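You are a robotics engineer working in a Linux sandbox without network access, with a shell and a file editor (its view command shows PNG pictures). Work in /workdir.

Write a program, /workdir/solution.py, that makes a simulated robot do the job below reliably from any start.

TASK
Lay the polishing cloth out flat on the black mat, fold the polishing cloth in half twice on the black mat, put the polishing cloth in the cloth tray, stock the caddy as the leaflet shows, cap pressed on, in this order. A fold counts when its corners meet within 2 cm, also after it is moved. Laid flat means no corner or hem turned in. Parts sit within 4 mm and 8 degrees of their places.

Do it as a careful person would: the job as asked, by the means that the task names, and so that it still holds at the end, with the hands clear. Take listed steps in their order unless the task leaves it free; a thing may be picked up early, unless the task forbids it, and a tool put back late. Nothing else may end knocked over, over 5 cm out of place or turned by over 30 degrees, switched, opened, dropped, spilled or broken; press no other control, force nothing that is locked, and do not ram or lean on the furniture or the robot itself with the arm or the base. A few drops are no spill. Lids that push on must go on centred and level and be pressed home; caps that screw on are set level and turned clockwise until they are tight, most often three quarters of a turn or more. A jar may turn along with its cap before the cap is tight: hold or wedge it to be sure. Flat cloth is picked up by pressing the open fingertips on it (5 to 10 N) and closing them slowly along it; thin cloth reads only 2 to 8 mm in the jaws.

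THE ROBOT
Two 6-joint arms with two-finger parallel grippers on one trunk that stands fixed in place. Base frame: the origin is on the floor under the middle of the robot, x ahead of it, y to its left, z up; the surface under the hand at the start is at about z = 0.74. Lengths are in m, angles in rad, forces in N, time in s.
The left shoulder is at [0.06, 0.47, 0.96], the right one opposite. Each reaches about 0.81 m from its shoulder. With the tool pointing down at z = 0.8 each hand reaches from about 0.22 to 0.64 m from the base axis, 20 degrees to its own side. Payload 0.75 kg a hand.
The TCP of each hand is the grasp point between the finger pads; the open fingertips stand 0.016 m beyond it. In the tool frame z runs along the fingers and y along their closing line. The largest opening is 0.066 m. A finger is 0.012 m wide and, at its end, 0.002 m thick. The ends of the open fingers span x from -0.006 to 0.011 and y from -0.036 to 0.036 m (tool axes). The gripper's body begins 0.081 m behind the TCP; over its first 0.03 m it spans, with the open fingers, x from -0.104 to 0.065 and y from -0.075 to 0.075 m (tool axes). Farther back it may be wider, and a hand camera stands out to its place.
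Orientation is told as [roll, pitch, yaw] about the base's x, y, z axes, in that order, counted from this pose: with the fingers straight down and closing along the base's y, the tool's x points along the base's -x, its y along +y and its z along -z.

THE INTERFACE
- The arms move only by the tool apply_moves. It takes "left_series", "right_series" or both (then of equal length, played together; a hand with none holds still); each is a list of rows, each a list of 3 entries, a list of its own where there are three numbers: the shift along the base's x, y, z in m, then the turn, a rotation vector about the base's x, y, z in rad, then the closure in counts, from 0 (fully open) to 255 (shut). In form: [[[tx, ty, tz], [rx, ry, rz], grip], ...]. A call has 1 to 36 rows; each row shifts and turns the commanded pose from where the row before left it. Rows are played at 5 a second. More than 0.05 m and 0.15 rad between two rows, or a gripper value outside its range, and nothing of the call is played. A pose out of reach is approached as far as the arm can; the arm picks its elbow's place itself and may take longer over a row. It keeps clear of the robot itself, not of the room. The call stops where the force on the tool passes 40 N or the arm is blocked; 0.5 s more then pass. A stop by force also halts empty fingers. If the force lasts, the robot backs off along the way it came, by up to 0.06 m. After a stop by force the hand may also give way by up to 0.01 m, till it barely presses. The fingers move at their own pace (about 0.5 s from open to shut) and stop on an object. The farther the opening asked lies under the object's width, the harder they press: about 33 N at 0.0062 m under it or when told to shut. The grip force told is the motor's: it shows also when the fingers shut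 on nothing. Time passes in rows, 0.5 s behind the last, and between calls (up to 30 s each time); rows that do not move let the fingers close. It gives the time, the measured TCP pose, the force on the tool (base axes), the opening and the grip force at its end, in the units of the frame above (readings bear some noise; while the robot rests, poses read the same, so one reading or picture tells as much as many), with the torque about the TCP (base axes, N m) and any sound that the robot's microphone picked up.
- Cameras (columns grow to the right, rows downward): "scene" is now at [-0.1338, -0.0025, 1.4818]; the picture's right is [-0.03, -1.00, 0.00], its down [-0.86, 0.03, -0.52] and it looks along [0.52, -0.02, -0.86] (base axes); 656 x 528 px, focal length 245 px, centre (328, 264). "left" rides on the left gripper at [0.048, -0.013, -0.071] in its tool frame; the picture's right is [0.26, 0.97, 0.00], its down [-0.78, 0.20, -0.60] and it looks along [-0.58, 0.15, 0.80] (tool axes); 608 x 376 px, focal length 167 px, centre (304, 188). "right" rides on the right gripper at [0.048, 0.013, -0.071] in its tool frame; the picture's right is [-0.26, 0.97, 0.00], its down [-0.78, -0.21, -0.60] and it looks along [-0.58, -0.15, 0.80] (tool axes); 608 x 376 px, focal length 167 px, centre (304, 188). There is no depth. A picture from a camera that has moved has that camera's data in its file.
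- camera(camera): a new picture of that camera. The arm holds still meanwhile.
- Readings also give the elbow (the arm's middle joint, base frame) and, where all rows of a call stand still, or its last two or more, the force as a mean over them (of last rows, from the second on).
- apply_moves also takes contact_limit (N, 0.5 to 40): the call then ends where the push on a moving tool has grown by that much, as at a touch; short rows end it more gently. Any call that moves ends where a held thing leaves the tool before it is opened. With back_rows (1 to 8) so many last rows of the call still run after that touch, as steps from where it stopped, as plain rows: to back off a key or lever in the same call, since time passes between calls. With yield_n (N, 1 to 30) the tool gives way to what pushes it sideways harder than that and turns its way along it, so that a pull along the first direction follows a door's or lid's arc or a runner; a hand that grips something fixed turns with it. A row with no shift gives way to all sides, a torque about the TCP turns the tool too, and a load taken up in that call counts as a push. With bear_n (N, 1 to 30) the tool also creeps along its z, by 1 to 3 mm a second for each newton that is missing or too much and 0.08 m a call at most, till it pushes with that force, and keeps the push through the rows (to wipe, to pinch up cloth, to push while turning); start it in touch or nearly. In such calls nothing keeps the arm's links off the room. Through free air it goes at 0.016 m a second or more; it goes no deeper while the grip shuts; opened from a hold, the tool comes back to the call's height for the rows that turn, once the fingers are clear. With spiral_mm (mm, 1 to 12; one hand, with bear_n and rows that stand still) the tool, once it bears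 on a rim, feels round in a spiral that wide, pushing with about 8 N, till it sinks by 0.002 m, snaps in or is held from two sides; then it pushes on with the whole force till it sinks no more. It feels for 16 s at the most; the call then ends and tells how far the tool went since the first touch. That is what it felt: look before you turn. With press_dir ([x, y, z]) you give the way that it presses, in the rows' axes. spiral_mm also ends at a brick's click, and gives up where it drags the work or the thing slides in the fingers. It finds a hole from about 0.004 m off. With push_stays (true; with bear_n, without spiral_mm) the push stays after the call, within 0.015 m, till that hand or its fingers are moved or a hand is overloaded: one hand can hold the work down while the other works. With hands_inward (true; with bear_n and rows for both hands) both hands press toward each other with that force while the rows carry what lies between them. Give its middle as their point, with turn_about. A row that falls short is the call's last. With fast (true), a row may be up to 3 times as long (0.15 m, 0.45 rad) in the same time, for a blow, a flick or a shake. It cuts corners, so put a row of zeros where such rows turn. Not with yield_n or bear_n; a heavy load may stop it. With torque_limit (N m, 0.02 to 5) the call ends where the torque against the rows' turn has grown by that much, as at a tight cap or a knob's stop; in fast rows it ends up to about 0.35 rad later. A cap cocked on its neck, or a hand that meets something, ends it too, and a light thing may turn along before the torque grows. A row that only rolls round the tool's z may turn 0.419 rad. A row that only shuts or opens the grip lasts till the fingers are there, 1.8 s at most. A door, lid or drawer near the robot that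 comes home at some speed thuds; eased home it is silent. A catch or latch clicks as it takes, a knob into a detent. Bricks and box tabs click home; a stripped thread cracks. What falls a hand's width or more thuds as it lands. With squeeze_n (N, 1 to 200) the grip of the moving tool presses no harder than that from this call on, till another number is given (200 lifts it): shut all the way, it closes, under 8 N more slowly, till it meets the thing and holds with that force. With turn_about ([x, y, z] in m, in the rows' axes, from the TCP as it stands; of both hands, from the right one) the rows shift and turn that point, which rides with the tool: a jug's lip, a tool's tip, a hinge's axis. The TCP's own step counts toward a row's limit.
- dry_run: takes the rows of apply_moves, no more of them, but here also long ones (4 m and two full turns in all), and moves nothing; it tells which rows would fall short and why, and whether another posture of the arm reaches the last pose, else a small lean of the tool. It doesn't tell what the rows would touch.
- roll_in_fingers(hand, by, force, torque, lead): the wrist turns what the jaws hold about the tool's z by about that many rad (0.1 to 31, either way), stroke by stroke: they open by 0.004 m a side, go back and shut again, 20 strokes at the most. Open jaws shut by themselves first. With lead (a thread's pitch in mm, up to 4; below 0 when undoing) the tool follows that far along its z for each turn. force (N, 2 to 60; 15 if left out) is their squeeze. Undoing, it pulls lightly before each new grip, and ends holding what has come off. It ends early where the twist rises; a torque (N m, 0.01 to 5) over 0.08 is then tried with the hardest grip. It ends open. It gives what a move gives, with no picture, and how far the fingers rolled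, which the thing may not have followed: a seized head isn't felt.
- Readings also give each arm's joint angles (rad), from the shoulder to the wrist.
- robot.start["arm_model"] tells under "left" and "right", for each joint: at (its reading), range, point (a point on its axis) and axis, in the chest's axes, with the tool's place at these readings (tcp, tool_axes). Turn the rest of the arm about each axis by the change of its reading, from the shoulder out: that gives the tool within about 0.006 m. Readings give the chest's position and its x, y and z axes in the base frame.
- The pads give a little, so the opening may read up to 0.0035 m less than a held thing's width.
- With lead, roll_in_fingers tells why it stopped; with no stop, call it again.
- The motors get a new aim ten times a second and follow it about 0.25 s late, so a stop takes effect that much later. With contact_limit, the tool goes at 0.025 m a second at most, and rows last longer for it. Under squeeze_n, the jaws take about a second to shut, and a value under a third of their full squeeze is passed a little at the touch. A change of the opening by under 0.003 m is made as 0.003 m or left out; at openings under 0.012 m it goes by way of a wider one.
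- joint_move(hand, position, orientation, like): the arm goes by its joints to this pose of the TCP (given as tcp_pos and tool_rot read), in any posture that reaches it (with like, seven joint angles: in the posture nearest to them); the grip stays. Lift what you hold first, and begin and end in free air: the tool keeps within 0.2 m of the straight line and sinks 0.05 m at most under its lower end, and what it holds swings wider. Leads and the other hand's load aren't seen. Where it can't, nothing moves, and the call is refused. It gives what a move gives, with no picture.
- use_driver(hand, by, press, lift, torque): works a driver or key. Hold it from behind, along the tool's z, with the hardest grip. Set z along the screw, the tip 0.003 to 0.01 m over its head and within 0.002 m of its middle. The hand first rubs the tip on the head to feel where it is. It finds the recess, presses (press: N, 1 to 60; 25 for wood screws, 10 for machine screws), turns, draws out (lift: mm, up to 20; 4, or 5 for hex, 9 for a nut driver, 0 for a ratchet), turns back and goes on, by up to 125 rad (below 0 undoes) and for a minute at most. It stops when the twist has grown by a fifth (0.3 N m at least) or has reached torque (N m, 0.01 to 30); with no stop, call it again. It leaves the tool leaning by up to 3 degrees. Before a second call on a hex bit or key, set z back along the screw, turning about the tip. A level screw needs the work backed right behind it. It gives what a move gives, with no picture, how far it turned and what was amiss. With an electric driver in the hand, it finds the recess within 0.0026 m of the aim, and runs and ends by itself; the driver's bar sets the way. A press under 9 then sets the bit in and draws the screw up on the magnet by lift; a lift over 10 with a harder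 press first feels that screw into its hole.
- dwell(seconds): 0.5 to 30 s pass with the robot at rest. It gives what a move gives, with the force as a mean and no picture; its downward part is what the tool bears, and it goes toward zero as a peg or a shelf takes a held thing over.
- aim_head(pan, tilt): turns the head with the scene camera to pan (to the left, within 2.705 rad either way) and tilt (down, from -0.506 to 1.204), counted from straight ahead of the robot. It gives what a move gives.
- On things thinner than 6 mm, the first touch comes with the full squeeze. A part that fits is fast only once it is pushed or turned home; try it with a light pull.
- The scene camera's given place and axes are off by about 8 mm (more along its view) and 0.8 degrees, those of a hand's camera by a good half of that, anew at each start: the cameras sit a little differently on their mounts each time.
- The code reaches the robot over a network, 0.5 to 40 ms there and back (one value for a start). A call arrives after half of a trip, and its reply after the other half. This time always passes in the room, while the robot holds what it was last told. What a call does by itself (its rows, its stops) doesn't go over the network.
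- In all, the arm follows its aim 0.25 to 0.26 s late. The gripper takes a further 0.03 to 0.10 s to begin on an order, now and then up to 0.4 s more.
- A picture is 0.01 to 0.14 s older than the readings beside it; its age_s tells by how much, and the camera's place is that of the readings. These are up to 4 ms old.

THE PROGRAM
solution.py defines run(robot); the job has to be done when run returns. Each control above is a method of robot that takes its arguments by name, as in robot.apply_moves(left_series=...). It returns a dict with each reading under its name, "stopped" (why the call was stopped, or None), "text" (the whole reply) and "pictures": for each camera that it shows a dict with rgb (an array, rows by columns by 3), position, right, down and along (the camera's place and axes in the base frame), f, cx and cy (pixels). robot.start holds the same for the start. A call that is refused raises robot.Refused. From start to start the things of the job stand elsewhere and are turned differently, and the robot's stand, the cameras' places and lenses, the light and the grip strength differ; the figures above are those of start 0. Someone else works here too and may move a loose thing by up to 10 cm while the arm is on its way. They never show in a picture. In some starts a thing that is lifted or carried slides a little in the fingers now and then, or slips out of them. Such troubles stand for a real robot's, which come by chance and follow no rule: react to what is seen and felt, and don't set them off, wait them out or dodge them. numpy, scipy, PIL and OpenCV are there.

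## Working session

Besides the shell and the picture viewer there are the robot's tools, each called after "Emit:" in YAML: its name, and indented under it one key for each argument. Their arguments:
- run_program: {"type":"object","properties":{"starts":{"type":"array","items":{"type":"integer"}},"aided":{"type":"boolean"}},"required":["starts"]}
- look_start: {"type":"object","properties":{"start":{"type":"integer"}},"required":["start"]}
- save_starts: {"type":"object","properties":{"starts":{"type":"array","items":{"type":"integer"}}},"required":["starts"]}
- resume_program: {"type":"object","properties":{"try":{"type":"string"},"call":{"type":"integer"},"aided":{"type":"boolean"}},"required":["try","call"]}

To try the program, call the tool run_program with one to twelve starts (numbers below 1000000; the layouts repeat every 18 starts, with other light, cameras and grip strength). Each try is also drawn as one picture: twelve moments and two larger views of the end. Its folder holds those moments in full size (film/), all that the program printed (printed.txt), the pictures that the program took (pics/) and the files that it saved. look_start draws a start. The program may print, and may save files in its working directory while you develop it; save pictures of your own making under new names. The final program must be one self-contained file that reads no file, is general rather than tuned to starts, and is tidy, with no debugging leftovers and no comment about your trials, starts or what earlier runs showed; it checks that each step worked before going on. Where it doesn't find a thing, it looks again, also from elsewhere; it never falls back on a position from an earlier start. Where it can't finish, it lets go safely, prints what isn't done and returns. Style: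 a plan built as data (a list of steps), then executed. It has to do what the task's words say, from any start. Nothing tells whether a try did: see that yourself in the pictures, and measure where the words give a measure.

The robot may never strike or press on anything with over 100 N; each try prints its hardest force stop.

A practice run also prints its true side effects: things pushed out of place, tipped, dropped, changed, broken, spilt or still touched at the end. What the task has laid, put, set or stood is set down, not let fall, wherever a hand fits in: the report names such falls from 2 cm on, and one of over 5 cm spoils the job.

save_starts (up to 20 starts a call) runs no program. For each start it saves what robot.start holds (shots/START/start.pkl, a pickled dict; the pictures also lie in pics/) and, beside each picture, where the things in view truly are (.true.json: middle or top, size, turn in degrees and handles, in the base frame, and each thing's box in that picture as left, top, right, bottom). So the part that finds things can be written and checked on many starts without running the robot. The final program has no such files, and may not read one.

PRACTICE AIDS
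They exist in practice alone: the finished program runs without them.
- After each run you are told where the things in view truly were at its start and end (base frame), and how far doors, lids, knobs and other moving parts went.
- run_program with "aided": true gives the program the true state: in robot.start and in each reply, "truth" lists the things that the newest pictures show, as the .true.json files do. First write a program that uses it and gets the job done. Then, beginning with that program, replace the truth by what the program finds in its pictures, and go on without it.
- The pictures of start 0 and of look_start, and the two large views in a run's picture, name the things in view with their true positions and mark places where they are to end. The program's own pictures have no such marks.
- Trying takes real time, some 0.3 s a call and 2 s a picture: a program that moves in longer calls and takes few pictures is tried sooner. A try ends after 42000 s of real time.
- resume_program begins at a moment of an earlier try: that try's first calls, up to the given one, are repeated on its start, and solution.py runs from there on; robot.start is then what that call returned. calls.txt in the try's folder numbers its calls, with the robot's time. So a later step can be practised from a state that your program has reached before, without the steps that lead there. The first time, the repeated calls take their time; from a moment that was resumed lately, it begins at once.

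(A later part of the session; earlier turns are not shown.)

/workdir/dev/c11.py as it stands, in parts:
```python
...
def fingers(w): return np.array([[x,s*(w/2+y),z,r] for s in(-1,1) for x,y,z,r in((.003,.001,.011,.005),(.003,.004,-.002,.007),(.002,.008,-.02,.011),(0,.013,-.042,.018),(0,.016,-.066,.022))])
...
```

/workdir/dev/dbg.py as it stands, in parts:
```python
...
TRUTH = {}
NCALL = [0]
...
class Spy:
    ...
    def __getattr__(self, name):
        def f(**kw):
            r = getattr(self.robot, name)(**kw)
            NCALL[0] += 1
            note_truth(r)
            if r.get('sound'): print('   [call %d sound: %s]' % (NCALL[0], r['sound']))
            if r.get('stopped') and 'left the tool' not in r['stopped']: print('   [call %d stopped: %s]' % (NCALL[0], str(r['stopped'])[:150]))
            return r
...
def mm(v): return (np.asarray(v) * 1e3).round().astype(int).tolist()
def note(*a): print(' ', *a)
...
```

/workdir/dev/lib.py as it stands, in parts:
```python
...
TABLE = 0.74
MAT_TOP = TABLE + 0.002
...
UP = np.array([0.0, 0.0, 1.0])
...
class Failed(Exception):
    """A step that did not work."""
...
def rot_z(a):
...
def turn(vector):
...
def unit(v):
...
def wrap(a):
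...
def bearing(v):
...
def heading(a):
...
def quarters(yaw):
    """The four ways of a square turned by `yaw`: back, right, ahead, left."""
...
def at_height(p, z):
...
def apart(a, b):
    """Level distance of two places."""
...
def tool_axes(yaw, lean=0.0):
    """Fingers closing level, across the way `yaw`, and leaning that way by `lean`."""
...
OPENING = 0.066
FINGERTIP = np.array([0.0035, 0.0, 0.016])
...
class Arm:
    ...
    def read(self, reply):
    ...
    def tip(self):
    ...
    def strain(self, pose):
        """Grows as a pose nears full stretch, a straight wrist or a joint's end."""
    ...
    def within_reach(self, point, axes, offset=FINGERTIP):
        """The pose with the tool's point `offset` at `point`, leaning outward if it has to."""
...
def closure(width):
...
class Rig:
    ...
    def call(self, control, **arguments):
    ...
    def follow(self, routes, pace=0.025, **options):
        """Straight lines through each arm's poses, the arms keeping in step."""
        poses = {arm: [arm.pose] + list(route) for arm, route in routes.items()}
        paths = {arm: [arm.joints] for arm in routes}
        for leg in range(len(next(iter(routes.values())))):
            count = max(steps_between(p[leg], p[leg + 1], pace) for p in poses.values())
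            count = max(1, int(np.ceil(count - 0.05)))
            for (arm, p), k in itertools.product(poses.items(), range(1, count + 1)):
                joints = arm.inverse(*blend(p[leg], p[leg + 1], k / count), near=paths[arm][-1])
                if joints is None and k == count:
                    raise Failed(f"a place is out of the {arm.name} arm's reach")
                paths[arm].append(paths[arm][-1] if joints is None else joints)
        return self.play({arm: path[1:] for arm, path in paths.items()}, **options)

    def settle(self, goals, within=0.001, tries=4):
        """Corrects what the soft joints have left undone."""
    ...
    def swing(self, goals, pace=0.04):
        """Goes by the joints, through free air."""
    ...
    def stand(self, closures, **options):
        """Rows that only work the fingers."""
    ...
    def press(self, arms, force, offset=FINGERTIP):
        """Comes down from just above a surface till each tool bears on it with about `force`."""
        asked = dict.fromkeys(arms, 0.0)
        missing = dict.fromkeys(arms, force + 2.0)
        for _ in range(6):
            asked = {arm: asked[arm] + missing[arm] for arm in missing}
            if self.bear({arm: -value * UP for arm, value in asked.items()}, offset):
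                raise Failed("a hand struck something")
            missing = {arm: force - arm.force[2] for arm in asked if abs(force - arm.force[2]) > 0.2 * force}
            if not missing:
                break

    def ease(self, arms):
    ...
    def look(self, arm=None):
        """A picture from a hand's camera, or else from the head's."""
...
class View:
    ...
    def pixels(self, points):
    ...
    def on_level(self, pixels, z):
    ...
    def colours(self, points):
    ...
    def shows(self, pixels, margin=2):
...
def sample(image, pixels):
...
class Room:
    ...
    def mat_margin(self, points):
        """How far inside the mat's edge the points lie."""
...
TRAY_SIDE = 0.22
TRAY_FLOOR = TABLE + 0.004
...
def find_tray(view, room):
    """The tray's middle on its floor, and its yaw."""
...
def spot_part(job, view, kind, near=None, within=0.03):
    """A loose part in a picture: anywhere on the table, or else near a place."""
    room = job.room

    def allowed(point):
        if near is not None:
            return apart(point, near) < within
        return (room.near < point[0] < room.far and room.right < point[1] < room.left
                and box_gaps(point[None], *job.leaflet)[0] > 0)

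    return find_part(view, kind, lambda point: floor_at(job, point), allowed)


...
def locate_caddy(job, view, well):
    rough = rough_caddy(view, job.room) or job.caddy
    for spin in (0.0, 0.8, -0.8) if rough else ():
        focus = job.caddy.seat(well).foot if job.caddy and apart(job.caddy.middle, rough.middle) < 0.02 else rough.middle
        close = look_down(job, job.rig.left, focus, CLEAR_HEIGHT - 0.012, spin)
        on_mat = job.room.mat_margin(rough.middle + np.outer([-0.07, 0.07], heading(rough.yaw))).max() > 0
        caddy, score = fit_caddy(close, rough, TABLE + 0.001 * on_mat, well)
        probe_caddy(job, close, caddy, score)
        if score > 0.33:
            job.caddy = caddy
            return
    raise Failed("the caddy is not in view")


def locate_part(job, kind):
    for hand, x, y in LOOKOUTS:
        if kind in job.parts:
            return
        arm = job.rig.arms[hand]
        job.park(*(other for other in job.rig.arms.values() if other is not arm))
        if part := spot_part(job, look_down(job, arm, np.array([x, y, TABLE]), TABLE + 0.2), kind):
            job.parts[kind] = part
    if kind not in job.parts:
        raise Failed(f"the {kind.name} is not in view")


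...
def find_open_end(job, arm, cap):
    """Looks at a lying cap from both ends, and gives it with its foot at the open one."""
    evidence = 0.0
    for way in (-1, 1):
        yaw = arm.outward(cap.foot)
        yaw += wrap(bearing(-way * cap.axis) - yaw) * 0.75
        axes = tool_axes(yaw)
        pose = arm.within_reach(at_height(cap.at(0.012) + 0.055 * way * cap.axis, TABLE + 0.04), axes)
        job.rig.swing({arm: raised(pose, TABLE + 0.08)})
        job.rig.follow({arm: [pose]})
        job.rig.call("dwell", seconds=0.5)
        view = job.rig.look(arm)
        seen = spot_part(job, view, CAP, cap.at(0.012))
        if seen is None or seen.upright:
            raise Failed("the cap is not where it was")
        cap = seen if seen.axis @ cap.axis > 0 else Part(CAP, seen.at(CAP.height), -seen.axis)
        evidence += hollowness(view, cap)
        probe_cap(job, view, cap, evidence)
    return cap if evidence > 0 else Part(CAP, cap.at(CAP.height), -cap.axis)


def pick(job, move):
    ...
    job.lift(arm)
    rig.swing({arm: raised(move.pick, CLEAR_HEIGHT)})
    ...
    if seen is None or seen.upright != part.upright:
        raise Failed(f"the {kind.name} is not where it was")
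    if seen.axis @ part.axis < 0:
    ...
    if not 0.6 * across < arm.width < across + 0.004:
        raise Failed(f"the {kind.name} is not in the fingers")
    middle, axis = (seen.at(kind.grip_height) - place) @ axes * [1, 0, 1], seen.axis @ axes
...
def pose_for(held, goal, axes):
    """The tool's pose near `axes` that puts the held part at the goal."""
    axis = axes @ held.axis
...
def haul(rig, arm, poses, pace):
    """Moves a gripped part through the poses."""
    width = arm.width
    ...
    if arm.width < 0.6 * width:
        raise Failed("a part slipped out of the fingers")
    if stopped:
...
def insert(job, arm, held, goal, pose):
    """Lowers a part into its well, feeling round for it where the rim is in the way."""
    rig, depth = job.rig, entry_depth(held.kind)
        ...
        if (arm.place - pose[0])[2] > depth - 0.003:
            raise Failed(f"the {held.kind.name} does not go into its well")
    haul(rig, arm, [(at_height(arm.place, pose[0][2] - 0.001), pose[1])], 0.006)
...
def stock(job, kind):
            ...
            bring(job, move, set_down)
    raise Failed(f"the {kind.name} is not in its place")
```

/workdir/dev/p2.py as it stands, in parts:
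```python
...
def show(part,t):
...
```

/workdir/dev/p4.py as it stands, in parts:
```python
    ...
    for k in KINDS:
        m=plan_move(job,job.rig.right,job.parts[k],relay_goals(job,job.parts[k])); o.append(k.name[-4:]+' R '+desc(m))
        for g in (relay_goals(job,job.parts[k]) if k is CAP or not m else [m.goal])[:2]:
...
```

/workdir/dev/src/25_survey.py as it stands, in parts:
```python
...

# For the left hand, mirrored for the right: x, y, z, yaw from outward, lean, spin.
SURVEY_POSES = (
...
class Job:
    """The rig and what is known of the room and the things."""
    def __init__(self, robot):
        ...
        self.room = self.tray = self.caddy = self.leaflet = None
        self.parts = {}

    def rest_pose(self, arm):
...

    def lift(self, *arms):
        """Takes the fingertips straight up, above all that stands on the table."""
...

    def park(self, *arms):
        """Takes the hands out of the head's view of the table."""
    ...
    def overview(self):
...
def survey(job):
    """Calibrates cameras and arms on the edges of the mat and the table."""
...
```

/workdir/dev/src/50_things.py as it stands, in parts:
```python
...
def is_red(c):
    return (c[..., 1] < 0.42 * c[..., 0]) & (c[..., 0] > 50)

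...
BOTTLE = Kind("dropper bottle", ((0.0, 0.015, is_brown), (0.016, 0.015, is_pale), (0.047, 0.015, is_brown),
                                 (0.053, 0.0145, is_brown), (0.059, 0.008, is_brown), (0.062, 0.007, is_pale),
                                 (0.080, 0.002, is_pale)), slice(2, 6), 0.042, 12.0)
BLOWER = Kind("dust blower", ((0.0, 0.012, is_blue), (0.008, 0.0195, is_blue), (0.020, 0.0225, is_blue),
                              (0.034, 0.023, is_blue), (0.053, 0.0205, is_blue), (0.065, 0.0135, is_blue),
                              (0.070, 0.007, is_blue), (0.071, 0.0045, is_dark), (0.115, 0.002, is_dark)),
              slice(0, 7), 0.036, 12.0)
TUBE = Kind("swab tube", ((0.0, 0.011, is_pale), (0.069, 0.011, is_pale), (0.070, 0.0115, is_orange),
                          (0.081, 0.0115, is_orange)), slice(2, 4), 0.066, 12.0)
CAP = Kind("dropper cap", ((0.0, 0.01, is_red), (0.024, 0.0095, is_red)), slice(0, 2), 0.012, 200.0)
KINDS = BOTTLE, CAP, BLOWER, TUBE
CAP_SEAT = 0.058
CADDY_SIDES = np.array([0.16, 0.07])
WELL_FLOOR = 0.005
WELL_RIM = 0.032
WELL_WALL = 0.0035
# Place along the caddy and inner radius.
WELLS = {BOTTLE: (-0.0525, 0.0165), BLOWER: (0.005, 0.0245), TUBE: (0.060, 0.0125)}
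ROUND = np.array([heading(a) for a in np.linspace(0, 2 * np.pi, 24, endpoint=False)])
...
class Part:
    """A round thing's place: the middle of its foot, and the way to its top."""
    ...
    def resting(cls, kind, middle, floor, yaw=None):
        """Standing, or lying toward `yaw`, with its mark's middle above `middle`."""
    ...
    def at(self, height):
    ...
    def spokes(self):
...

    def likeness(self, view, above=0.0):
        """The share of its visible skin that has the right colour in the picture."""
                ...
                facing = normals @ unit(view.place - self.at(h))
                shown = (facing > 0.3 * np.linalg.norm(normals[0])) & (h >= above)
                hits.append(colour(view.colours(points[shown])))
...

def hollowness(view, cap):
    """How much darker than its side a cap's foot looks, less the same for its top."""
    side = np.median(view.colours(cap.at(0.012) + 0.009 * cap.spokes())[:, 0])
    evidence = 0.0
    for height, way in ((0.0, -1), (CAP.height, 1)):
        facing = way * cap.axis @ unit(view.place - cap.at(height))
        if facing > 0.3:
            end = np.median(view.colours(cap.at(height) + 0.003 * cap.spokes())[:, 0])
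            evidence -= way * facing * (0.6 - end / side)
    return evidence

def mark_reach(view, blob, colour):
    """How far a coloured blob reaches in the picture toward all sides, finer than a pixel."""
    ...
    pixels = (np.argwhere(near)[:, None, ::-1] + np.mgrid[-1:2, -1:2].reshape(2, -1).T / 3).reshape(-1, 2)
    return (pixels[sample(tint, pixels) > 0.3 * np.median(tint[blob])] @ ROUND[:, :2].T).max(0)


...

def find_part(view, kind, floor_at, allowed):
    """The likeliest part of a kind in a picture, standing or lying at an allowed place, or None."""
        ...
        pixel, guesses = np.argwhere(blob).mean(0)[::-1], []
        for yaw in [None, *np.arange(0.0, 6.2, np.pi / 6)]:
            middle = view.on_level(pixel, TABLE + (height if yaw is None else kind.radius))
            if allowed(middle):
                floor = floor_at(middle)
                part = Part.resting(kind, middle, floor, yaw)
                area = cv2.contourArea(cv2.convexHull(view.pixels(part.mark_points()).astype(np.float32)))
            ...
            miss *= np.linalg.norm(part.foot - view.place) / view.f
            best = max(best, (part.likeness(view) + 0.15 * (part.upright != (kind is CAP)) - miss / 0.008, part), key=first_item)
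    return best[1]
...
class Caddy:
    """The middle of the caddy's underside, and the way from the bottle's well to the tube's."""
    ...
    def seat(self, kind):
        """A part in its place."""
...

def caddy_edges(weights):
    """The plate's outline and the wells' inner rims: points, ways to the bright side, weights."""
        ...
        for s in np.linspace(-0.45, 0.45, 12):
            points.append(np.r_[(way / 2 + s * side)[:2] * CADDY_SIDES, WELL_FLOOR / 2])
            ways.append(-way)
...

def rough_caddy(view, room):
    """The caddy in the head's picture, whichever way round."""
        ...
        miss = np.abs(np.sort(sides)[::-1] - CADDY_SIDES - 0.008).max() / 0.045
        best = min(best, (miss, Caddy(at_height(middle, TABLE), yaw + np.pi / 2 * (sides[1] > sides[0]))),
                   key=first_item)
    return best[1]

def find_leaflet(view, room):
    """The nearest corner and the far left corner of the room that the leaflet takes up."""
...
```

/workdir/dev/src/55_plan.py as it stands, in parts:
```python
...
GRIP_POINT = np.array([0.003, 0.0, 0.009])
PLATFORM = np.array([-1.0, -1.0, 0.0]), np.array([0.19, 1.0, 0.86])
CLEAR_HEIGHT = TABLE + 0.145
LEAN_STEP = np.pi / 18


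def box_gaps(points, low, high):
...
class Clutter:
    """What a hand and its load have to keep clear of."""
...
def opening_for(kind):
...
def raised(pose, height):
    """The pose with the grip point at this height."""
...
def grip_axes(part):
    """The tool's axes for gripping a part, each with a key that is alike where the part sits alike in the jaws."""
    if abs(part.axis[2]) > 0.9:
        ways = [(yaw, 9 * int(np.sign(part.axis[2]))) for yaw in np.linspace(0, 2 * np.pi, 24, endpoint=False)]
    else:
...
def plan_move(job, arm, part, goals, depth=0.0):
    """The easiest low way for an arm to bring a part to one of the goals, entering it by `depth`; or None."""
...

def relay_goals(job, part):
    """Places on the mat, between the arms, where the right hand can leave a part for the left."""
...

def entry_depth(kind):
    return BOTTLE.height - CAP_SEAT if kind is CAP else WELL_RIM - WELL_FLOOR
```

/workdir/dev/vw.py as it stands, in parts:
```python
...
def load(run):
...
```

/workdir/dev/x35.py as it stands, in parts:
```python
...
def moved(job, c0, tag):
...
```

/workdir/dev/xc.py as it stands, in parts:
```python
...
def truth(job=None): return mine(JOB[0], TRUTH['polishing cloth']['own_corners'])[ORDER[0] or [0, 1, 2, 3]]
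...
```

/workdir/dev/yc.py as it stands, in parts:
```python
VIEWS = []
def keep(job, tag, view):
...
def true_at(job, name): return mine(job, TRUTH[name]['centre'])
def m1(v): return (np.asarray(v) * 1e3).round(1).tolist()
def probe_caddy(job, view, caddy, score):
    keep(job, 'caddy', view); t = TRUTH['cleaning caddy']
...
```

View /workdir/v/a.png

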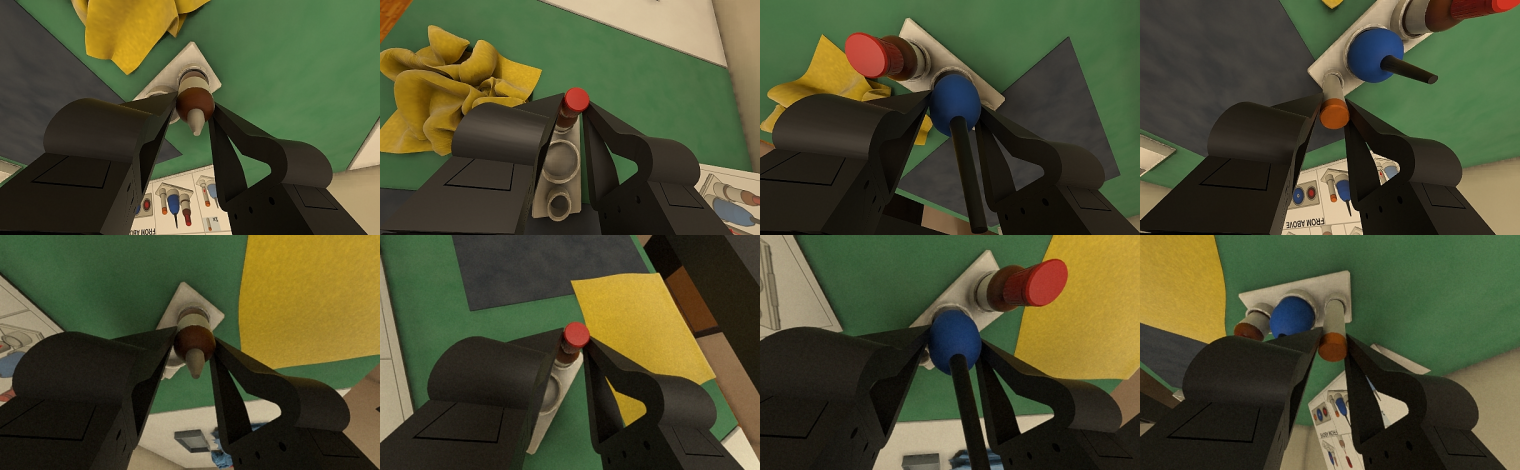

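```bash
cd /workdir; python3 - <<'E'
p='/workdir/dev/src/50_things.py'; s=open(p).read()
s=s.replace("(c[..., 1] < 0.42 * c[..., 0]) & (c[..., 0] > 50)","(c[..., 1] < 0.42 * c[..., 0]) & (c[..., 0] > 24)")
s=s.replace("CAP_SEAT = 0.058","CAP_SEAT = 0.062").replace("WELL_FLOOR = 0.005\n","CADDY_PLATE = 0.010\nWELL_FLOOR = 0.012\n").replace("CADDY_SIDES, WELL_FLOOR / 2]","CADDY_SIDES, CADDY_PLATE]")
s=s.replace("BOTTLE: (-0.0525, 0.0165), BLOWER: (0.005, 0.0245), TUBE: (0.060, 0.0125)","BOTTLE: (-0.0528, 0.0165), BLOWER: (0.0045, 0.0247), TUBE: (0.0587, 0.0117)")
s=s.replace("np.array([0.16, 0.07])","np.array([0.161, 0.071])")
s=s.replace("((0.0, 0.011, is_pale), (0.069, 0.011, is_pale)","((0.0, 0.0105, is_pale), (0.069, 0.0105, is_pale)")
s=s.replace("slice(0, 7), 0.036","slice(0, 7), 0.033")
a=s.index("def hollowness"); b=s.index("def mark_reach")
s=s[:a]+'''def hollowness(view, cap):
    """Above zero where the cap's foot shows a dark hole, below zero where its top does."""
    way = np.sign(cap.axis @ (view.place - cap.at(CAP.height / 2)))
    end = cap.at(CAP.height * (way > 0))
    middle, ring = (np.median(view.colours(end + radius * cap.spokes())[:, 0]) for radius in (0.002, 0.008))
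    return -way * np.log((ring + 3) / (middle + 3))


'''+s[b:]
s=s.replace('''    return (pixels[sample(tint, pixels) > 0.3 * np.median(tint[blob])] @ ROUND[:, :2].T).max(0)
''','''    core = np.argwhere(ndimage.binary_erosion(blob))[:, ::-1]
    return (np.r_[pixels[sample(tint, pixels) > 0.3 * np.median(tint[blob])], core] @ ROUND[:, :2].T).max(0)
''')
s=s.replace("def find_part(view, kind, floor_at, allowed):","def find_part(view, kind, floor_at, allowed, may_lie=True):")
s=s.replace('''        for yaw in [None, *np.arange(0.0, 6.2, np.pi / 6)]:
            middle = view.on_level(pixel, TABLE + (height if yaw is None else kind.radius))
            if allowed(middle):
                floor = floor_at(middle)
''','''        for yaw in [None, *np.arange(0.0, 6.2 * may_lie, np.pi / 6)]:
            floor = floor_at(view.on_level(pixel, TABLE + height))
            middle = view.on_level(pixel, floor + (height if yaw is None else kind.radius))
            if allowed(middle):
''')
s=s.replace("part.likeness(view) + 0.15 * (part.upright != (kind is CAP))","part.likeness(view) + 0.15 * (part.upright != (kind is CAP and may_lie))")
s=s.replace("def likeness(self, view, above=0.0):","def likeness(self, view):").replace("shown = (facing > 0.3 * np.linalg.norm(normals[0])) & (h >= above)","shown = facing > 0.3 * np.linalg.norm(normals[0])")
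a=s.index("def caddy_edges"); b=s.index("def rough_caddy")
s=s[:a]+'''def caddy_edges():
    """The plate's outline and the wells' inner rims: points, ways to the bright side, and whose they are."""
    edges = [(np.r_[(way / 2 + s * np.cross(UP, way))[:2] * CADDY_SIDES, CADDY_PLATE], -way, "plate")
             for way in quarters(0.0) for s in np.linspace(-0.45, 0.45, 12)]
    edges += [([along, 0.0, WELL_RIM] + inner * way, way, kind.name) for kind, (along, inner) in WELLS.items() for way in ROUND]
    return [np.array(column) for column in zip(*edges)]


def fit_caddy(view, rough, stocked, wanted):
    """The caddy near a rough place, and how well its edges show. The rim of the wanted part's well counts most."""
    light = np.log(view.balanced[..., 0] + 8.0)
    points, ways, owners = caddy_edges()

    def in_sight(pose):
        caddy = Caddy(at_height(pose, rough.middle[2]), pose[2])
        ends = caddy.middle + points @ rot_z(caddy.yaw).T
        rays = np.linspace(ends, (ends + view.place) / 2, 16).reshape(-1, 3)
        gaps = np.min([caddy.seat(kind).gaps(rays) for kind in stocked] + [np.ones(len(rays))], 0)
        return (gaps.reshape(16, -1).min(0) > 0.002) & view.shows(view.pixels(ends))

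    def best_near(pose, steps, counts, reach, weights):
        poses = pose + np.array(list(itertools.product(*(step * np.arange(-n, n + 1) for step, n in zip(steps, counts)))))
        turns = np.array([rot_z(yaw).T for yaw in poses[:, 2]])
        origins = np.c_[poses[:, :2], np.full(len(poses), rough.middle[2])][:, None]
        bright, dim = (sample(light, view.pixels(origins + (points + side * reach * ways) @ turns)) for side in (1, -1))
        scores = np.tanh((bright - dim) / 0.4) @ weights / max(weights.sum(), 1)
        return scores.max(), poses[scores.argmax()]

    fits = []
    for yaw in (rough.yaw, rough.yaw + np.pi):
        pose = np.r_[rough.middle[:2], yaw]
        for step, count, reach in ((0.004, 6, 0.004), (0.0015, 3, 0.002), (0.0005, 3, 0.0015)):
            score, pose = best_near(pose, (step, step, 15 * step), (count,) * 3, reach, in_sight(pose))
        caddy = Caddy(at_height(pose, rough.middle[2]), pose[2])
        fits.append((score + 0.5 * (BOTTLE in stocked) * caddy.seat(BOTTLE).likeness(view), score, pose))
    _, score, pose = max(fits, key=first_item)
    _, pose = best_near(pose, (0.00025, 0.00025, 0.0), (6, 6, 0), 0.0012,
                        in_sight(pose) * np.where(owners == wanted.name, 1.0, 0.2))
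    return Caddy(at_height(pose, rough.middle[2]), pose[2]), float(score)


'''+s[b:]
s=s.replace('''        best = min(best, (miss, Caddy(at_height(middle, TABLE), yaw + np.pi / 2 * (sides[1] > sides[0]))),
                   key=first_item)
''','''        yaw += np.pi / 2 * (sides[1] > sides[0])
        on_mat = room.mat_margin(middle + np.outer([-0.07, 0.07], heading(yaw))).max() > 0
        best = min(best, (miss, Caddy(at_height(middle, TABLE + 0.001 * on_mat), yaw)), key=first_item)
''')
open(p,'w').write(s)

p='/workdir/dev/src/55_plan.py'; s=open(p).read()
s=s.replace("CLEAR_HEIGHT = TABLE + 0.145\n","")
a=s.index("def relay_goals"); b=s.index("def entry_depth")
s=s[:a]+'''def relay_goals(job, kind, lying):
    """Places on the mat, between the arms, where the left hand can take a part well."""
    things = Clutter(job, kind)
    spots = [spot for spot in (np.array([x, y, MAT_TOP]) for x, y in RELAY_SPOTS)
             if all(thing.gaps(spot[None])[0] > 0.06 for thing in things.parts + things.wells)]
    if lying:
        return [Part.resting(kind, spot, MAT_TOP, job.rig.left.outward(spot) + side * np.pi / 2)
                for spot in spots[:1] for side in (-1, 1)]
    return [Part.resting(kind, spot, MAT_TOP) for spot in spots[:2]]


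'''+s[b:]
s=s.replace("LEAN_STEP = np.pi / 18\n","LEAN_STEP = np.pi / 18\nRELAY_SPOTS = (0.40, 0.03), (0.37, 0.0), (0.38, -0.05), (0.32, 0.04)\n")
s=s.replace('''    if abs(part.axis[2]) > 0.9:
        ways = [(yaw, 9 * int(np.sign(part.axis[2]))) for yaw''','''    if part.upright:
        ways = [(yaw, 9) for yaw''')
open(p,'w').write(s)

p='/workdir/dev/src/25_survey.py'; s=open(p).read()
a=s.index("    def lift("); b=s.index("    def park(")
s=s[:a]+'''    def off_wall(self, pose):
        """The pose, moved so far from the side wall that the hand can turn."""
        return np.maximum(pose[0], [-np.inf, self.room.right + 0.17, -np.inf]) if self.room else pose[0], pose[1]

    def lift(self, *arms):
        """Takes the fingertips straight up, above all that stands on the table, and away from the wall."""
        high = {arm: arm.within_reach(at_height(arm.tip, CLEAR_HEIGHT), arm.pose[1])
                for arm in arms if arm.tip[2] < CLEAR_HEIGHT - 0.018}
        if high:
            self.rig.follow({arm: [pose, self.off_wall(pose)] for arm, pose in high.items()}, 0.035)

    def approach(self, arm, pose):
        """Brings an empty hand over the table, and straight down to a pose."""
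        above = at_height(pose[0], max(pose[0][2], CLEAR_HEIGHT + 0.01)), pose[1]
        self.park(*(other for other in self.rig.arms.values() if other is not arm))
        self.lift(arm)
        self.rig.swing({arm: self.off_wall(above)})
        if self.rig.follow({arm: [above, pose]}):
            raise Failed("a hand struck something")

    def look_from(self, arm, pose):
        self.approach(arm, pose)
        self.rig.call("dwell", seconds=0.5)
        return self.rig.look(arm)

'''+s[b:]
s=s.replace("# For the left hand, mirrored","CLEAR_HEIGHT = TABLE + 0.15\n# For the left hand, mirrored")
s=s.replace("        self.parts = {}\n","        self.parts, self.stocked = {}, []\n        self.cap_pressed = False\n")
open(p,'w').write(s)
E
cat > dev/src/60_stock.py <<'E'
# ---------------------------------------------------------------- stocking the caddy

# Where the hands look for a thing that the head does not see.
LOOKOUTS = (("right", 0.58, -0.42), ("right", 0.42, -0.52), ("right", 0.42, -0.12), ("left", 0.48, 0.08),
            ("left", 0.52, 0.33), ("right", 0.72, -0.42))
CAP_FORCE = 29.0


def floor_at(job, point):
    tray, yaw = job.tray
    if np.abs((point - tray) @ rot_z(yaw))[:2].max() < TRAY_SIDE / 2 - 0.005:
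        return TRAY_FLOOR
    return MAT_TOP if job.room.mat_margin(point) > 0 else TABLE


def spot_part(job, view, kind, near=None):
    """A loose part in a picture: anywhere on the table, or else near a place."""
    room = job.room

    def allowed(point):
        if near is not None:
            return apart(point, near) < 0.03
        return (room.near < point[0] < room.far and room.right < point[1] < room.left
                and box_gaps(point[None], *job.leaflet)[0] > 0)

    return find_part(view, kind, lambda point: floor_at(job, point), allowed)


def look_at(job, arm, point, yaw, height=CLEAR_HEIGHT):
    """A picture of a point, taken between the open fingers with their tips at this height."""
    arm.grip = 0
    for lean in np.arange(0.0, 0.9, 0.1):
        axes = turn(lean * np.cross(heading(arm.outward(point)), UP)) @ tool_axes(yaw)
        ray = axes @ [-0.25, 0.0, 1.0]
        camera = point + ray * (height + (axes @ (arm.mount[0] - FINGERTIP))[2] - point[2]) / ray[2]
        pose = camera - axes @ arm.mount[0], axes
        if arm.strain(pose) < 1.2:
            return job.look_from(arm, pose)
    raise Failed(f"a place is out of the {arm.name} arm's reach")


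def take_stock(job):
    """Finds the tray, the leaflet, the loose parts and roughly the caddy in the head's picture."""
    view = job.overview()
    job.tray, job.leaflet = find_tray(view, job.room), find_leaflet(view, job.room)
    loose = {kind: spot_part(job, view, kind) for kind in KINDS if kind not in job.stocked}
    job.parts = {kind: part for kind, part in loose.items() if part}
    return rough_caddy(view, job.room)


def inspect_caddy(job, rough, kind):
    """Measures the caddy with the left hand's camera, and tells whether the part sits in its place."""
    arm = job.rig.left
    for guess, spin in itertools.product([caddy for caddy in (rough, job.caddy) if caddy], (0.0, 0.6, -0.6)):
        outward = arm.outward(guess.middle)
        yaw = outward + wrap(2 * (guess.yaw + np.pi / 2 - outward)) / 2 + spin
        view = look_at(job, arm, guess.middle + WELL_RIM * UP, yaw)
        caddy, score = fit_caddy(view, guess, job.stocked, BOTTLE if kind is CAP else kind)
        probe_caddy(job, view, caddy, score)
        if score > 0.33:
            job.caddy, seat = caddy, caddy.seat(kind)
            job.parts.update({done: caddy.seat(done) for done in job.stocked})
            seen = find_part(view, kind, lambda _: seat.foot[2], lambda point: apart(point, seat.foot) < 0.02, False)
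            probe_seat(job, view, seat, seen)
            return seen is not None and apart(seen.foot, seat.foot) < 0.0045
    raise Failed("the caddy is not in view")


def search(job, kind):
    for hand, x, y in LOOKOUTS:
        arm, point = job.rig.arms[hand], np.array([x, y, TABLE])
        if part := spot_part(job, look_at(job, arm, point, arm.outward(point), TABLE + 0.2), kind):
            return part
    raise Failed(f"the {kind.name} is not in view")


def reversed_part(part):
    return Part(part.kind, part.at(part.kind.height), -part.axis)


def find_open_end(job, cap):
    """Looks at a lying cap from both ends, and gives it with its foot at the open one."""
    arm, evidence = job.rig.left, 0.0
    for way in (-1, 1):
        yaw = arm.outward(cap.foot)
        axes = tool_axes(yaw + 0.75 * wrap(bearing(-way * cap.axis) - yaw))
        middle = cap.at(CAP.height / 2)
        view = job.look_from(arm, arm.within_reach(at_height(middle + 0.05 * way * cap.axis, TABLE + 0.045), axes))
        seen = spot_part(job, view, CAP, middle)
        if seen is None or seen.upright:
            raise Failed("the cap is not where it was")
        cap = seen if seen.axis @ cap.axis > 0 else reversed_part(seen)
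        evidence += hollowness(view, cap)
        probe_cap(job, view, cap, evidence)
    if abs(evidence) < 0.12:
        raise Failed("the cap's open end is not in view")
    return cap if evidence > 0 else reversed_part(cap)


def pick(job, move):
    """Looks at the part from just above, grips it, and gives its place in the tool's frame;
    None where it needs a new plan."""
    rig, arm, part = job.rig, move.arm, move.part
    kind, grip = part.kind, part.at(part.kind.grip_height)
    top = part.at(kind.height)[2] if part.upright else grip[2] + kind.radius
    arm.grip = closure(opening_for(kind))
    view = job.look_from(arm, raised(move.pick, min(top, grip[2] + 0.04) + 0.03))
    seen = spot_part(job, view, kind, grip)
    probe_seen(job, view, kind, seen)
    if seen is None:
        raise Failed(f"the {kind.name} is not where it was")
    job.parts[kind] = seen = reversed_part(seen) if kind is CAP and seen.axis @ part.axis < -0.5 else seen
    if apart(seen.at(kind.grip_height), grip) > 0.008 or seen.axis @ part.axis < np.cos(0.2):
        return None
    axes = turn(np.cross(part.axis, seen.axis)) @ move.pick[1]
    pose = seen.at(kind.grip_height) - axes @ GRIP_POINT, axes
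    if rig.follow({arm: [(pose[0] + 0.015 * UP, axes), pose]}, 0.012):
        raise Failed("a hand struck something")
    rig.settle({arm: pose}, 0.001, 3)
    rig.stand({arm: [255] * 8}, squeeze_n=kind.squeeze)
    place, axes = arm.pose
    axis = seen.axis @ axes
    by_ends = abs(axis[1]) > 0.7
    if not 0.7 < arm.width / (kind.height if by_ends else 2 * kind.radius) < 1.15:
        let_go(rig, arm)
        raise Failed(f"the {kind.name} is not in the fingers")
    axis = unit(axis * ([0, 1, 0] if by_ends else [1, 0, 1]))
    return Part(kind, (seen.at(kind.grip_height) - place) @ axes * [1, 0, 1] - kind.grip_height * axis, axis)


def pose_for(held, goal, axes):
    """The tool's pose near `axes` that puts the held part at the goal."""
    if goal.upright:
        axes = turn(np.cross(axes @ held.axis, UP)) @ axes
    height = 0.0 if goal.upright else held.kind.grip_height
    return goal.at(height) - axes @ held.at(height), axes


class Slipped(Failed):
    """A part has left the fingers."""


def haul(rig, arm, poses, pace):
    """Moves a gripped part through the poses."""
    width = arm.width
    stopped = rig.follow({arm: poses}, pace)
    if arm.width < 0.6 * width or "left the tool" in (stopped or ""):
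        raise Slipped("a part slipped out of the fingers")
    if stopped:
        raise Failed("a hand struck something")


def let_go(rig, arm):
    rig.stand({arm: [closure(min(OPENING, arm.width + 0.012))] * 3})
    rig.follow({arm: [(arm.place + 0.03 * UP, arm.pose[1])]}, 0.015)


def set_down(job, arm, held, pose):
    haul(job.rig, arm, [(pose[0] + 0.008 * UP, pose[1])], 0.015)
    haul(job.rig, arm, [(pose[0] - 0.001 * UP, pose[1])], 0.004)
    probe_held(job, arm, held, 'down')


def hover(rig, arm, pose, height):
    above = pose[0] + height * UP, pose[1]
    haul(rig, arm, [above], 0.012)
    rig.settle({arm: above}, 0.0005, 4)


def insert(job, arm, held, pose):
    """Lowers a part into its well, feeling round for it where the rim is in the way."""
    rig, depth = job.rig, entry_depth(held.kind)
    hover(rig, arm, pose, depth + 0.004)
    probe_held(job, arm, held, 'above', True)
    haul(rig, arm, [(pose[0] + (depth - 0.009) * UP, pose[1])], 0.004)
    if (arm.place - pose[0])[2] > depth - 0.003:
        note('SPIRAL', mm(arm.place - pose[0] - depth * UP))
        rig.stand({arm: [arm.grip] * 10}, bear_n=4, spiral_mm=5, press_dir=[0, 0, -1])
    haul(rig, arm, [(at_height(arm.place, pose[0][2] - 0.001), pose[1])], 0.006)
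    probe_held(job, arm, held, 'in', True)
    if (arm.place - pose[0])[2] > depth / 2:
        raise Failed(f"the {held.kind.name} does not go into its well")


def press_home(job, arm, offset):
    for force in (CAP_FORCE / 2, CAP_FORCE):
        job.rig.press([arm], force, offset)
    job.cap_pressed = arm.force[2] > 0.8 * CAP_FORCE
    job.rig.ease([arm])


def put_cap_on(job, arm, held, pose):
    hover(job.rig, arm, pose, entry_depth(CAP) + 0.004)
    probe_held(job, arm, held, 'above', True)
    haul(job.rig, arm, [(pose[0] - 0.002 * UP, pose[1])], 0.005)
    probe_held(job, arm, held, 'on', True)
    if (arm.place - pose[0])[2] > 0.007:
        raise Failed("the cap does not go over the nozzle")
    press_home(job, arm, GRIP_POINT)


def press_loose_cap(job):
    """Presses a cap that sits loose on the bottle with the shut fingertips."""
    arm, top = job.rig.left, job.caddy.seat(CAP).at(CAP.height)
    arm.grip = 255
    pose = arm.within_reach(top + 0.006 * UP, tool_axes(arm.outward(top)))
    job.approach(arm, pose)
    job.rig.settle({arm: pose})
    press_home(job, arm, FINGERTIP)


def bring(job, move, finish):
    """Carries a part along its planned way, and back where it cannot be left at the end. Tells whether it moved."""
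    rig, arm = job.rig, move.arm
    held = pick(job, move)
    if held is None:
        return False
    level = move.route[0][0][2]
    try:
        haul(rig, arm, [(at_height(arm.place, level), arm.pose[1])], 0.015)
        haul(rig, arm, move.route[1:], 0.025)
        finish(job, arm, held, pose_for(held, move.goal, move.place[1]))
    except Slipped:
        raise
    except Failed:
        rig.ease([arm])
        haul(rig, arm, [(at_height(arm.place, level), arm.pose[1])], 0.015)
        nearest = int(np.argmin([apart(place, arm.place) for place, _ in move.route]))
        haul(rig, arm, move.route[nearest::-1], 0.025)
        set_down(job, arm, held, pose_for(held, move.part, move.pick[1]))
        raise
    finally:
        let_go(rig, arm)
    job.parts[held.kind] = move.goal
    return True


def next_move(job, kind):
    """The way into the caddy where the left hand can take it, or else to the mat between the arms."""
    rig, part = job.rig, job.parts[kind]
    if kind is CAP and not part.upright and any(apart(part.foot, goal.foot) < 0.04 and abs(part.axis @ goal.axis) > 0.9
                                                for goal in relay_goals(job, kind, True)):
        job.parts[kind] = part = find_open_end(job, part)
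        if move := plan_move(job, rig.left, part, [job.caddy.seat(kind)], entry_depth(kind)):
            return move, put_cap_on
    if kind is not CAP and part.upright:
        if move := plan_move(job, rig.left, part, [job.caddy.seat(kind)], entry_depth(kind)):
            return move, insert
    arms = sorted(rig.arms.values(), key=lambda arm: apart(arm.shoulder, part.foot))
    for lying, arm in itertools.product((True,) if kind is CAP else (False, True), arms):
        if move := plan_move(job, arm, part, relay_goals(job, kind, lying)):
            return move, set_down
    raise Failed(f"no hand can take the {kind.name} where it is")


def stock(job, kind):
    """Puts one part in its place, and looks that it sits there."""
    for _ in range(8):
        try:
            if inspect_caddy(job, take_stock(job), kind):
                if kind is not CAP or job.cap_pressed:
                    job.stocked.append(kind)
                    return
                press_loose_cap(job)
                continue
            if kind not in job.parts:
                job.parts[kind] = search(job, kind)
            for _ in range(5):
                move, finish = next_move(job, kind)
                if bring(job, move, finish) and finish is not set_down:
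                    break
        except Failed as trouble:
            print(f"Looking again for the {kind.name}: {trouble}.")
    raise Failed(f"the {kind.name} is not in its place")


E
python3 - <<'E'
p='/workdir/dev/yc.py'; s=open(p).read()
s=s[:s.index("def probe_caddy")]+'''LINE = []
def say(*a): LINE.append(' '.join(map(str, a)))
def flush(): print(' ', ' | '.join(LINE)); LINE.clear()
def probe_caddy(job, view, caddy, score):
    keep(job, 'caddy', view); t = TRUTH['cleaning caddy']
    say('cad', *mm(caddy.middle - true_at(job, 'cleaning caddy'))[:2], '%.0f' % np.degrees(wrap(caddy.yaw - np.radians(t['yaw']))), 's%.2f' % score)
def probe_seat(job, view, seat, seen):
    if seen: say('seat', *mm(seen.foot - seat.foot)[:2])
def probe_cap(job, view, cap, evidence):
    keep(job, 'capend', view); say('end %.2f' % evidence)
def probe_seen(job, view, kind, seen):
    keep(job, 'hover ' + kind.name, view)
    say(view.arm.name[0].upper() + 'c%d' % NCALL[0], *(mm(seen.at(kind.height / 2) - true_at(job, kind.name))[:2] + ['' if seen.upright else 'ly'] if seen else ['NONE']))
def probe_held(job, arm, held, tag, seat=False):
    kind = held.kind
    if tag == 'down' or tag == 'on' or tag == 'in': return
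    keep(job, tag + ' ' + kind.name, job.rig.look(arm)); VIEWS[-1]['held'] = (held.foot, held.axis)
    place, axes = arm.pose; t = TRUTH[kind.name]; true = true_at(job, kind.name)
    say(tag, *mm(true - place - axes @ held.at(kind.height / 2)), 't%d' % t['tilt'])
def seated(job):
    job.overview(); c = TRUTH['cleaning caddy']; cd = Caddy(at_height(c['centre'], c['foot_top_z'][0]), np.radians(c['yaw']))
    note('END', *['%s %s t%d' % (k.name[-4:], mm(np.array(TRUTH[k.name]['centre']) - cd.seat(k).at(k.height / 2)), TRUTH[k.name]['tilt']) for k in KINDS if k.name in TRUTH])
'''
open(p,'w').write(s)
p='/workdir/dev/dbg.py'; s=open(p).read()
s=s.replace("if r.get('sound'): print('   [call %d sound: %s]' % (NCALL[0], r['sound']))","for l in r.get('text', '').splitlines():\n                if 'sound' in l or 'heard' in l or 'click' in l: print('   [call %d %s]' % (NCALL[0], l[:80]))")
open(p,'w').write(s)
p='/workdir/dev/p4.py'; s=open(p).read()
s=s.replace("relay_goals(job,job.parts[k])","relay_goals(job,k,k is CAP)"); open(p,'w').write(s)
E
cat > dev/y2.py <<'E'
def main(robot):
    job = JOB[0] = Job(Spy(robot)); survey(job)
    for kind in KINDS:
        try: stock(job, kind)
        finally: flush()
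    seated(job)
E
python3 dev/build.py dbg.py xh.py xc.py yc.py y2.py; OMP_NUM_THREADS=1 python3 dev/p4.py 12 6; python3 - <<'E'
import sys; sys.path.insert(0,'/workdir/dev')
from vw import *
for s in (180,186,188):
    V=load(f'087_start{s}'); o=[]
    for v in V:
        t=v.truth['dropper cap']
        if v.tag in('capend','hover dropper cap'):
            p=find_part(v,CAP,lambda p:t['foot_top_z'][0],lambda p:apart(p,t['mine'])<.03); o.append((mm(p.at(.012)-t['mine'])[:2],round(hollowness(v,p)*np.sign(p.axis@heading(np.radians(t['yaw']-90))),2)))
    print(o, find_leaflet(load(f'086_start{s-18}')[0],V[0].room))
    cs=[v for v in V if v.tag=='caddy']; t=cs[0].truth['cleaning caddy']; o=[]
    for v in cs:
        st=[k for k in KINDS if k.name in v.truth and v.truth[k.name]['centre'][1]>0]; t=v.truth['cleaning caddy']
        c,sc=fit_caddy(v,Caddy(at_height(t['mine']+.004,.74),np.radians(t['yaw']+185)),st,TUBE); o.append((len(st),mm(c.middle-t['mine'])[:2],round(np.degrees(wrap(c.yaw-np.radians(t['yaw'])))),round(sc,2)))
    print(o)
E
```

```text
12 2s ttle R h35  L h44 |  cap R h35  L h106  L h106 | ower R h35v  L h44 | tube R h60  L h44
6 3s ttle R h35  L h44 |  cap R h35v  L h106  L h106 | ower R h60  L h44v | tube R h35  L h44v
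[([-0.0, -1.5], np.float64(0.33)), ([0.8, 0.8], np.float64(0.93)), ([-0.8, -0.7], np.float64(-0.02)), ([-0.7, -0.2], np.float64(0.03))] (array([ 0.7355, -0.192 ,  0.74  ]), array([0.9944, 0.303 , 1.02  ]))
[(0, [0.2, 1.0], 0, 0.86), (1, [0.5, 0.8], 0, 0.85), (2, [0.5, 1.0], 0, 0.89), (3, [0.2, 1.0], 0, 0.94)]
[([0.6, 1.9], np.float64(-0.06)), ([0.9, 1.5], np.float64(-0.07)), ([-0.2, -1.7], np.float64(0.95)), ([2.1, 0.7], np.float64(-0.08)), ([1.4, 0.9], np.float64(-0.0))] (array([ 0.7458, -0.1028,  0.74  ]), array([0.9936, 0.3892, 1.02  ]))
[(0, [-0.8, -0.2], 0, 0.86), (1, [-0.5, -0.2], 0, 0.85), (2, [-0.7, 0.3], 0, 0.87), (3, [0.0, 0.0], -179, 0.99), (3, [0.2, 0.0], -180, 0.99), (3, [0.0, -0.2], 0, 0.94)]
[([1.0, 0.1], np.float64(0.02)), ([0.1, 0.4], np.float64(0.02)), ([0.2, -1.5], np.float64(0.6)), ([1.9, 2.1], np.float64(-0.02)), ([1.2, 1.7], np.float64(-0.01))] (array([ 0.7266, -0.0215,  0.74  ]), array([0.9982, 0.4825, 1.02  ]))
[(0, [0.2, -0.7], 1, 0.84), (0, [0.8, -0.5], 1, 0.85), (1, [0.0, -0.5], 1, 0.82), (2, [0.5, -0.5], 1, 0.84), (2, [0.5, -0.2], 1, 0.85), (3, [0.7, 0.8], -180, 0.98), (3, [1.0, 0.0], 1, 0.92), (3, [0.5, 0.2], 1, 0.91)]
```

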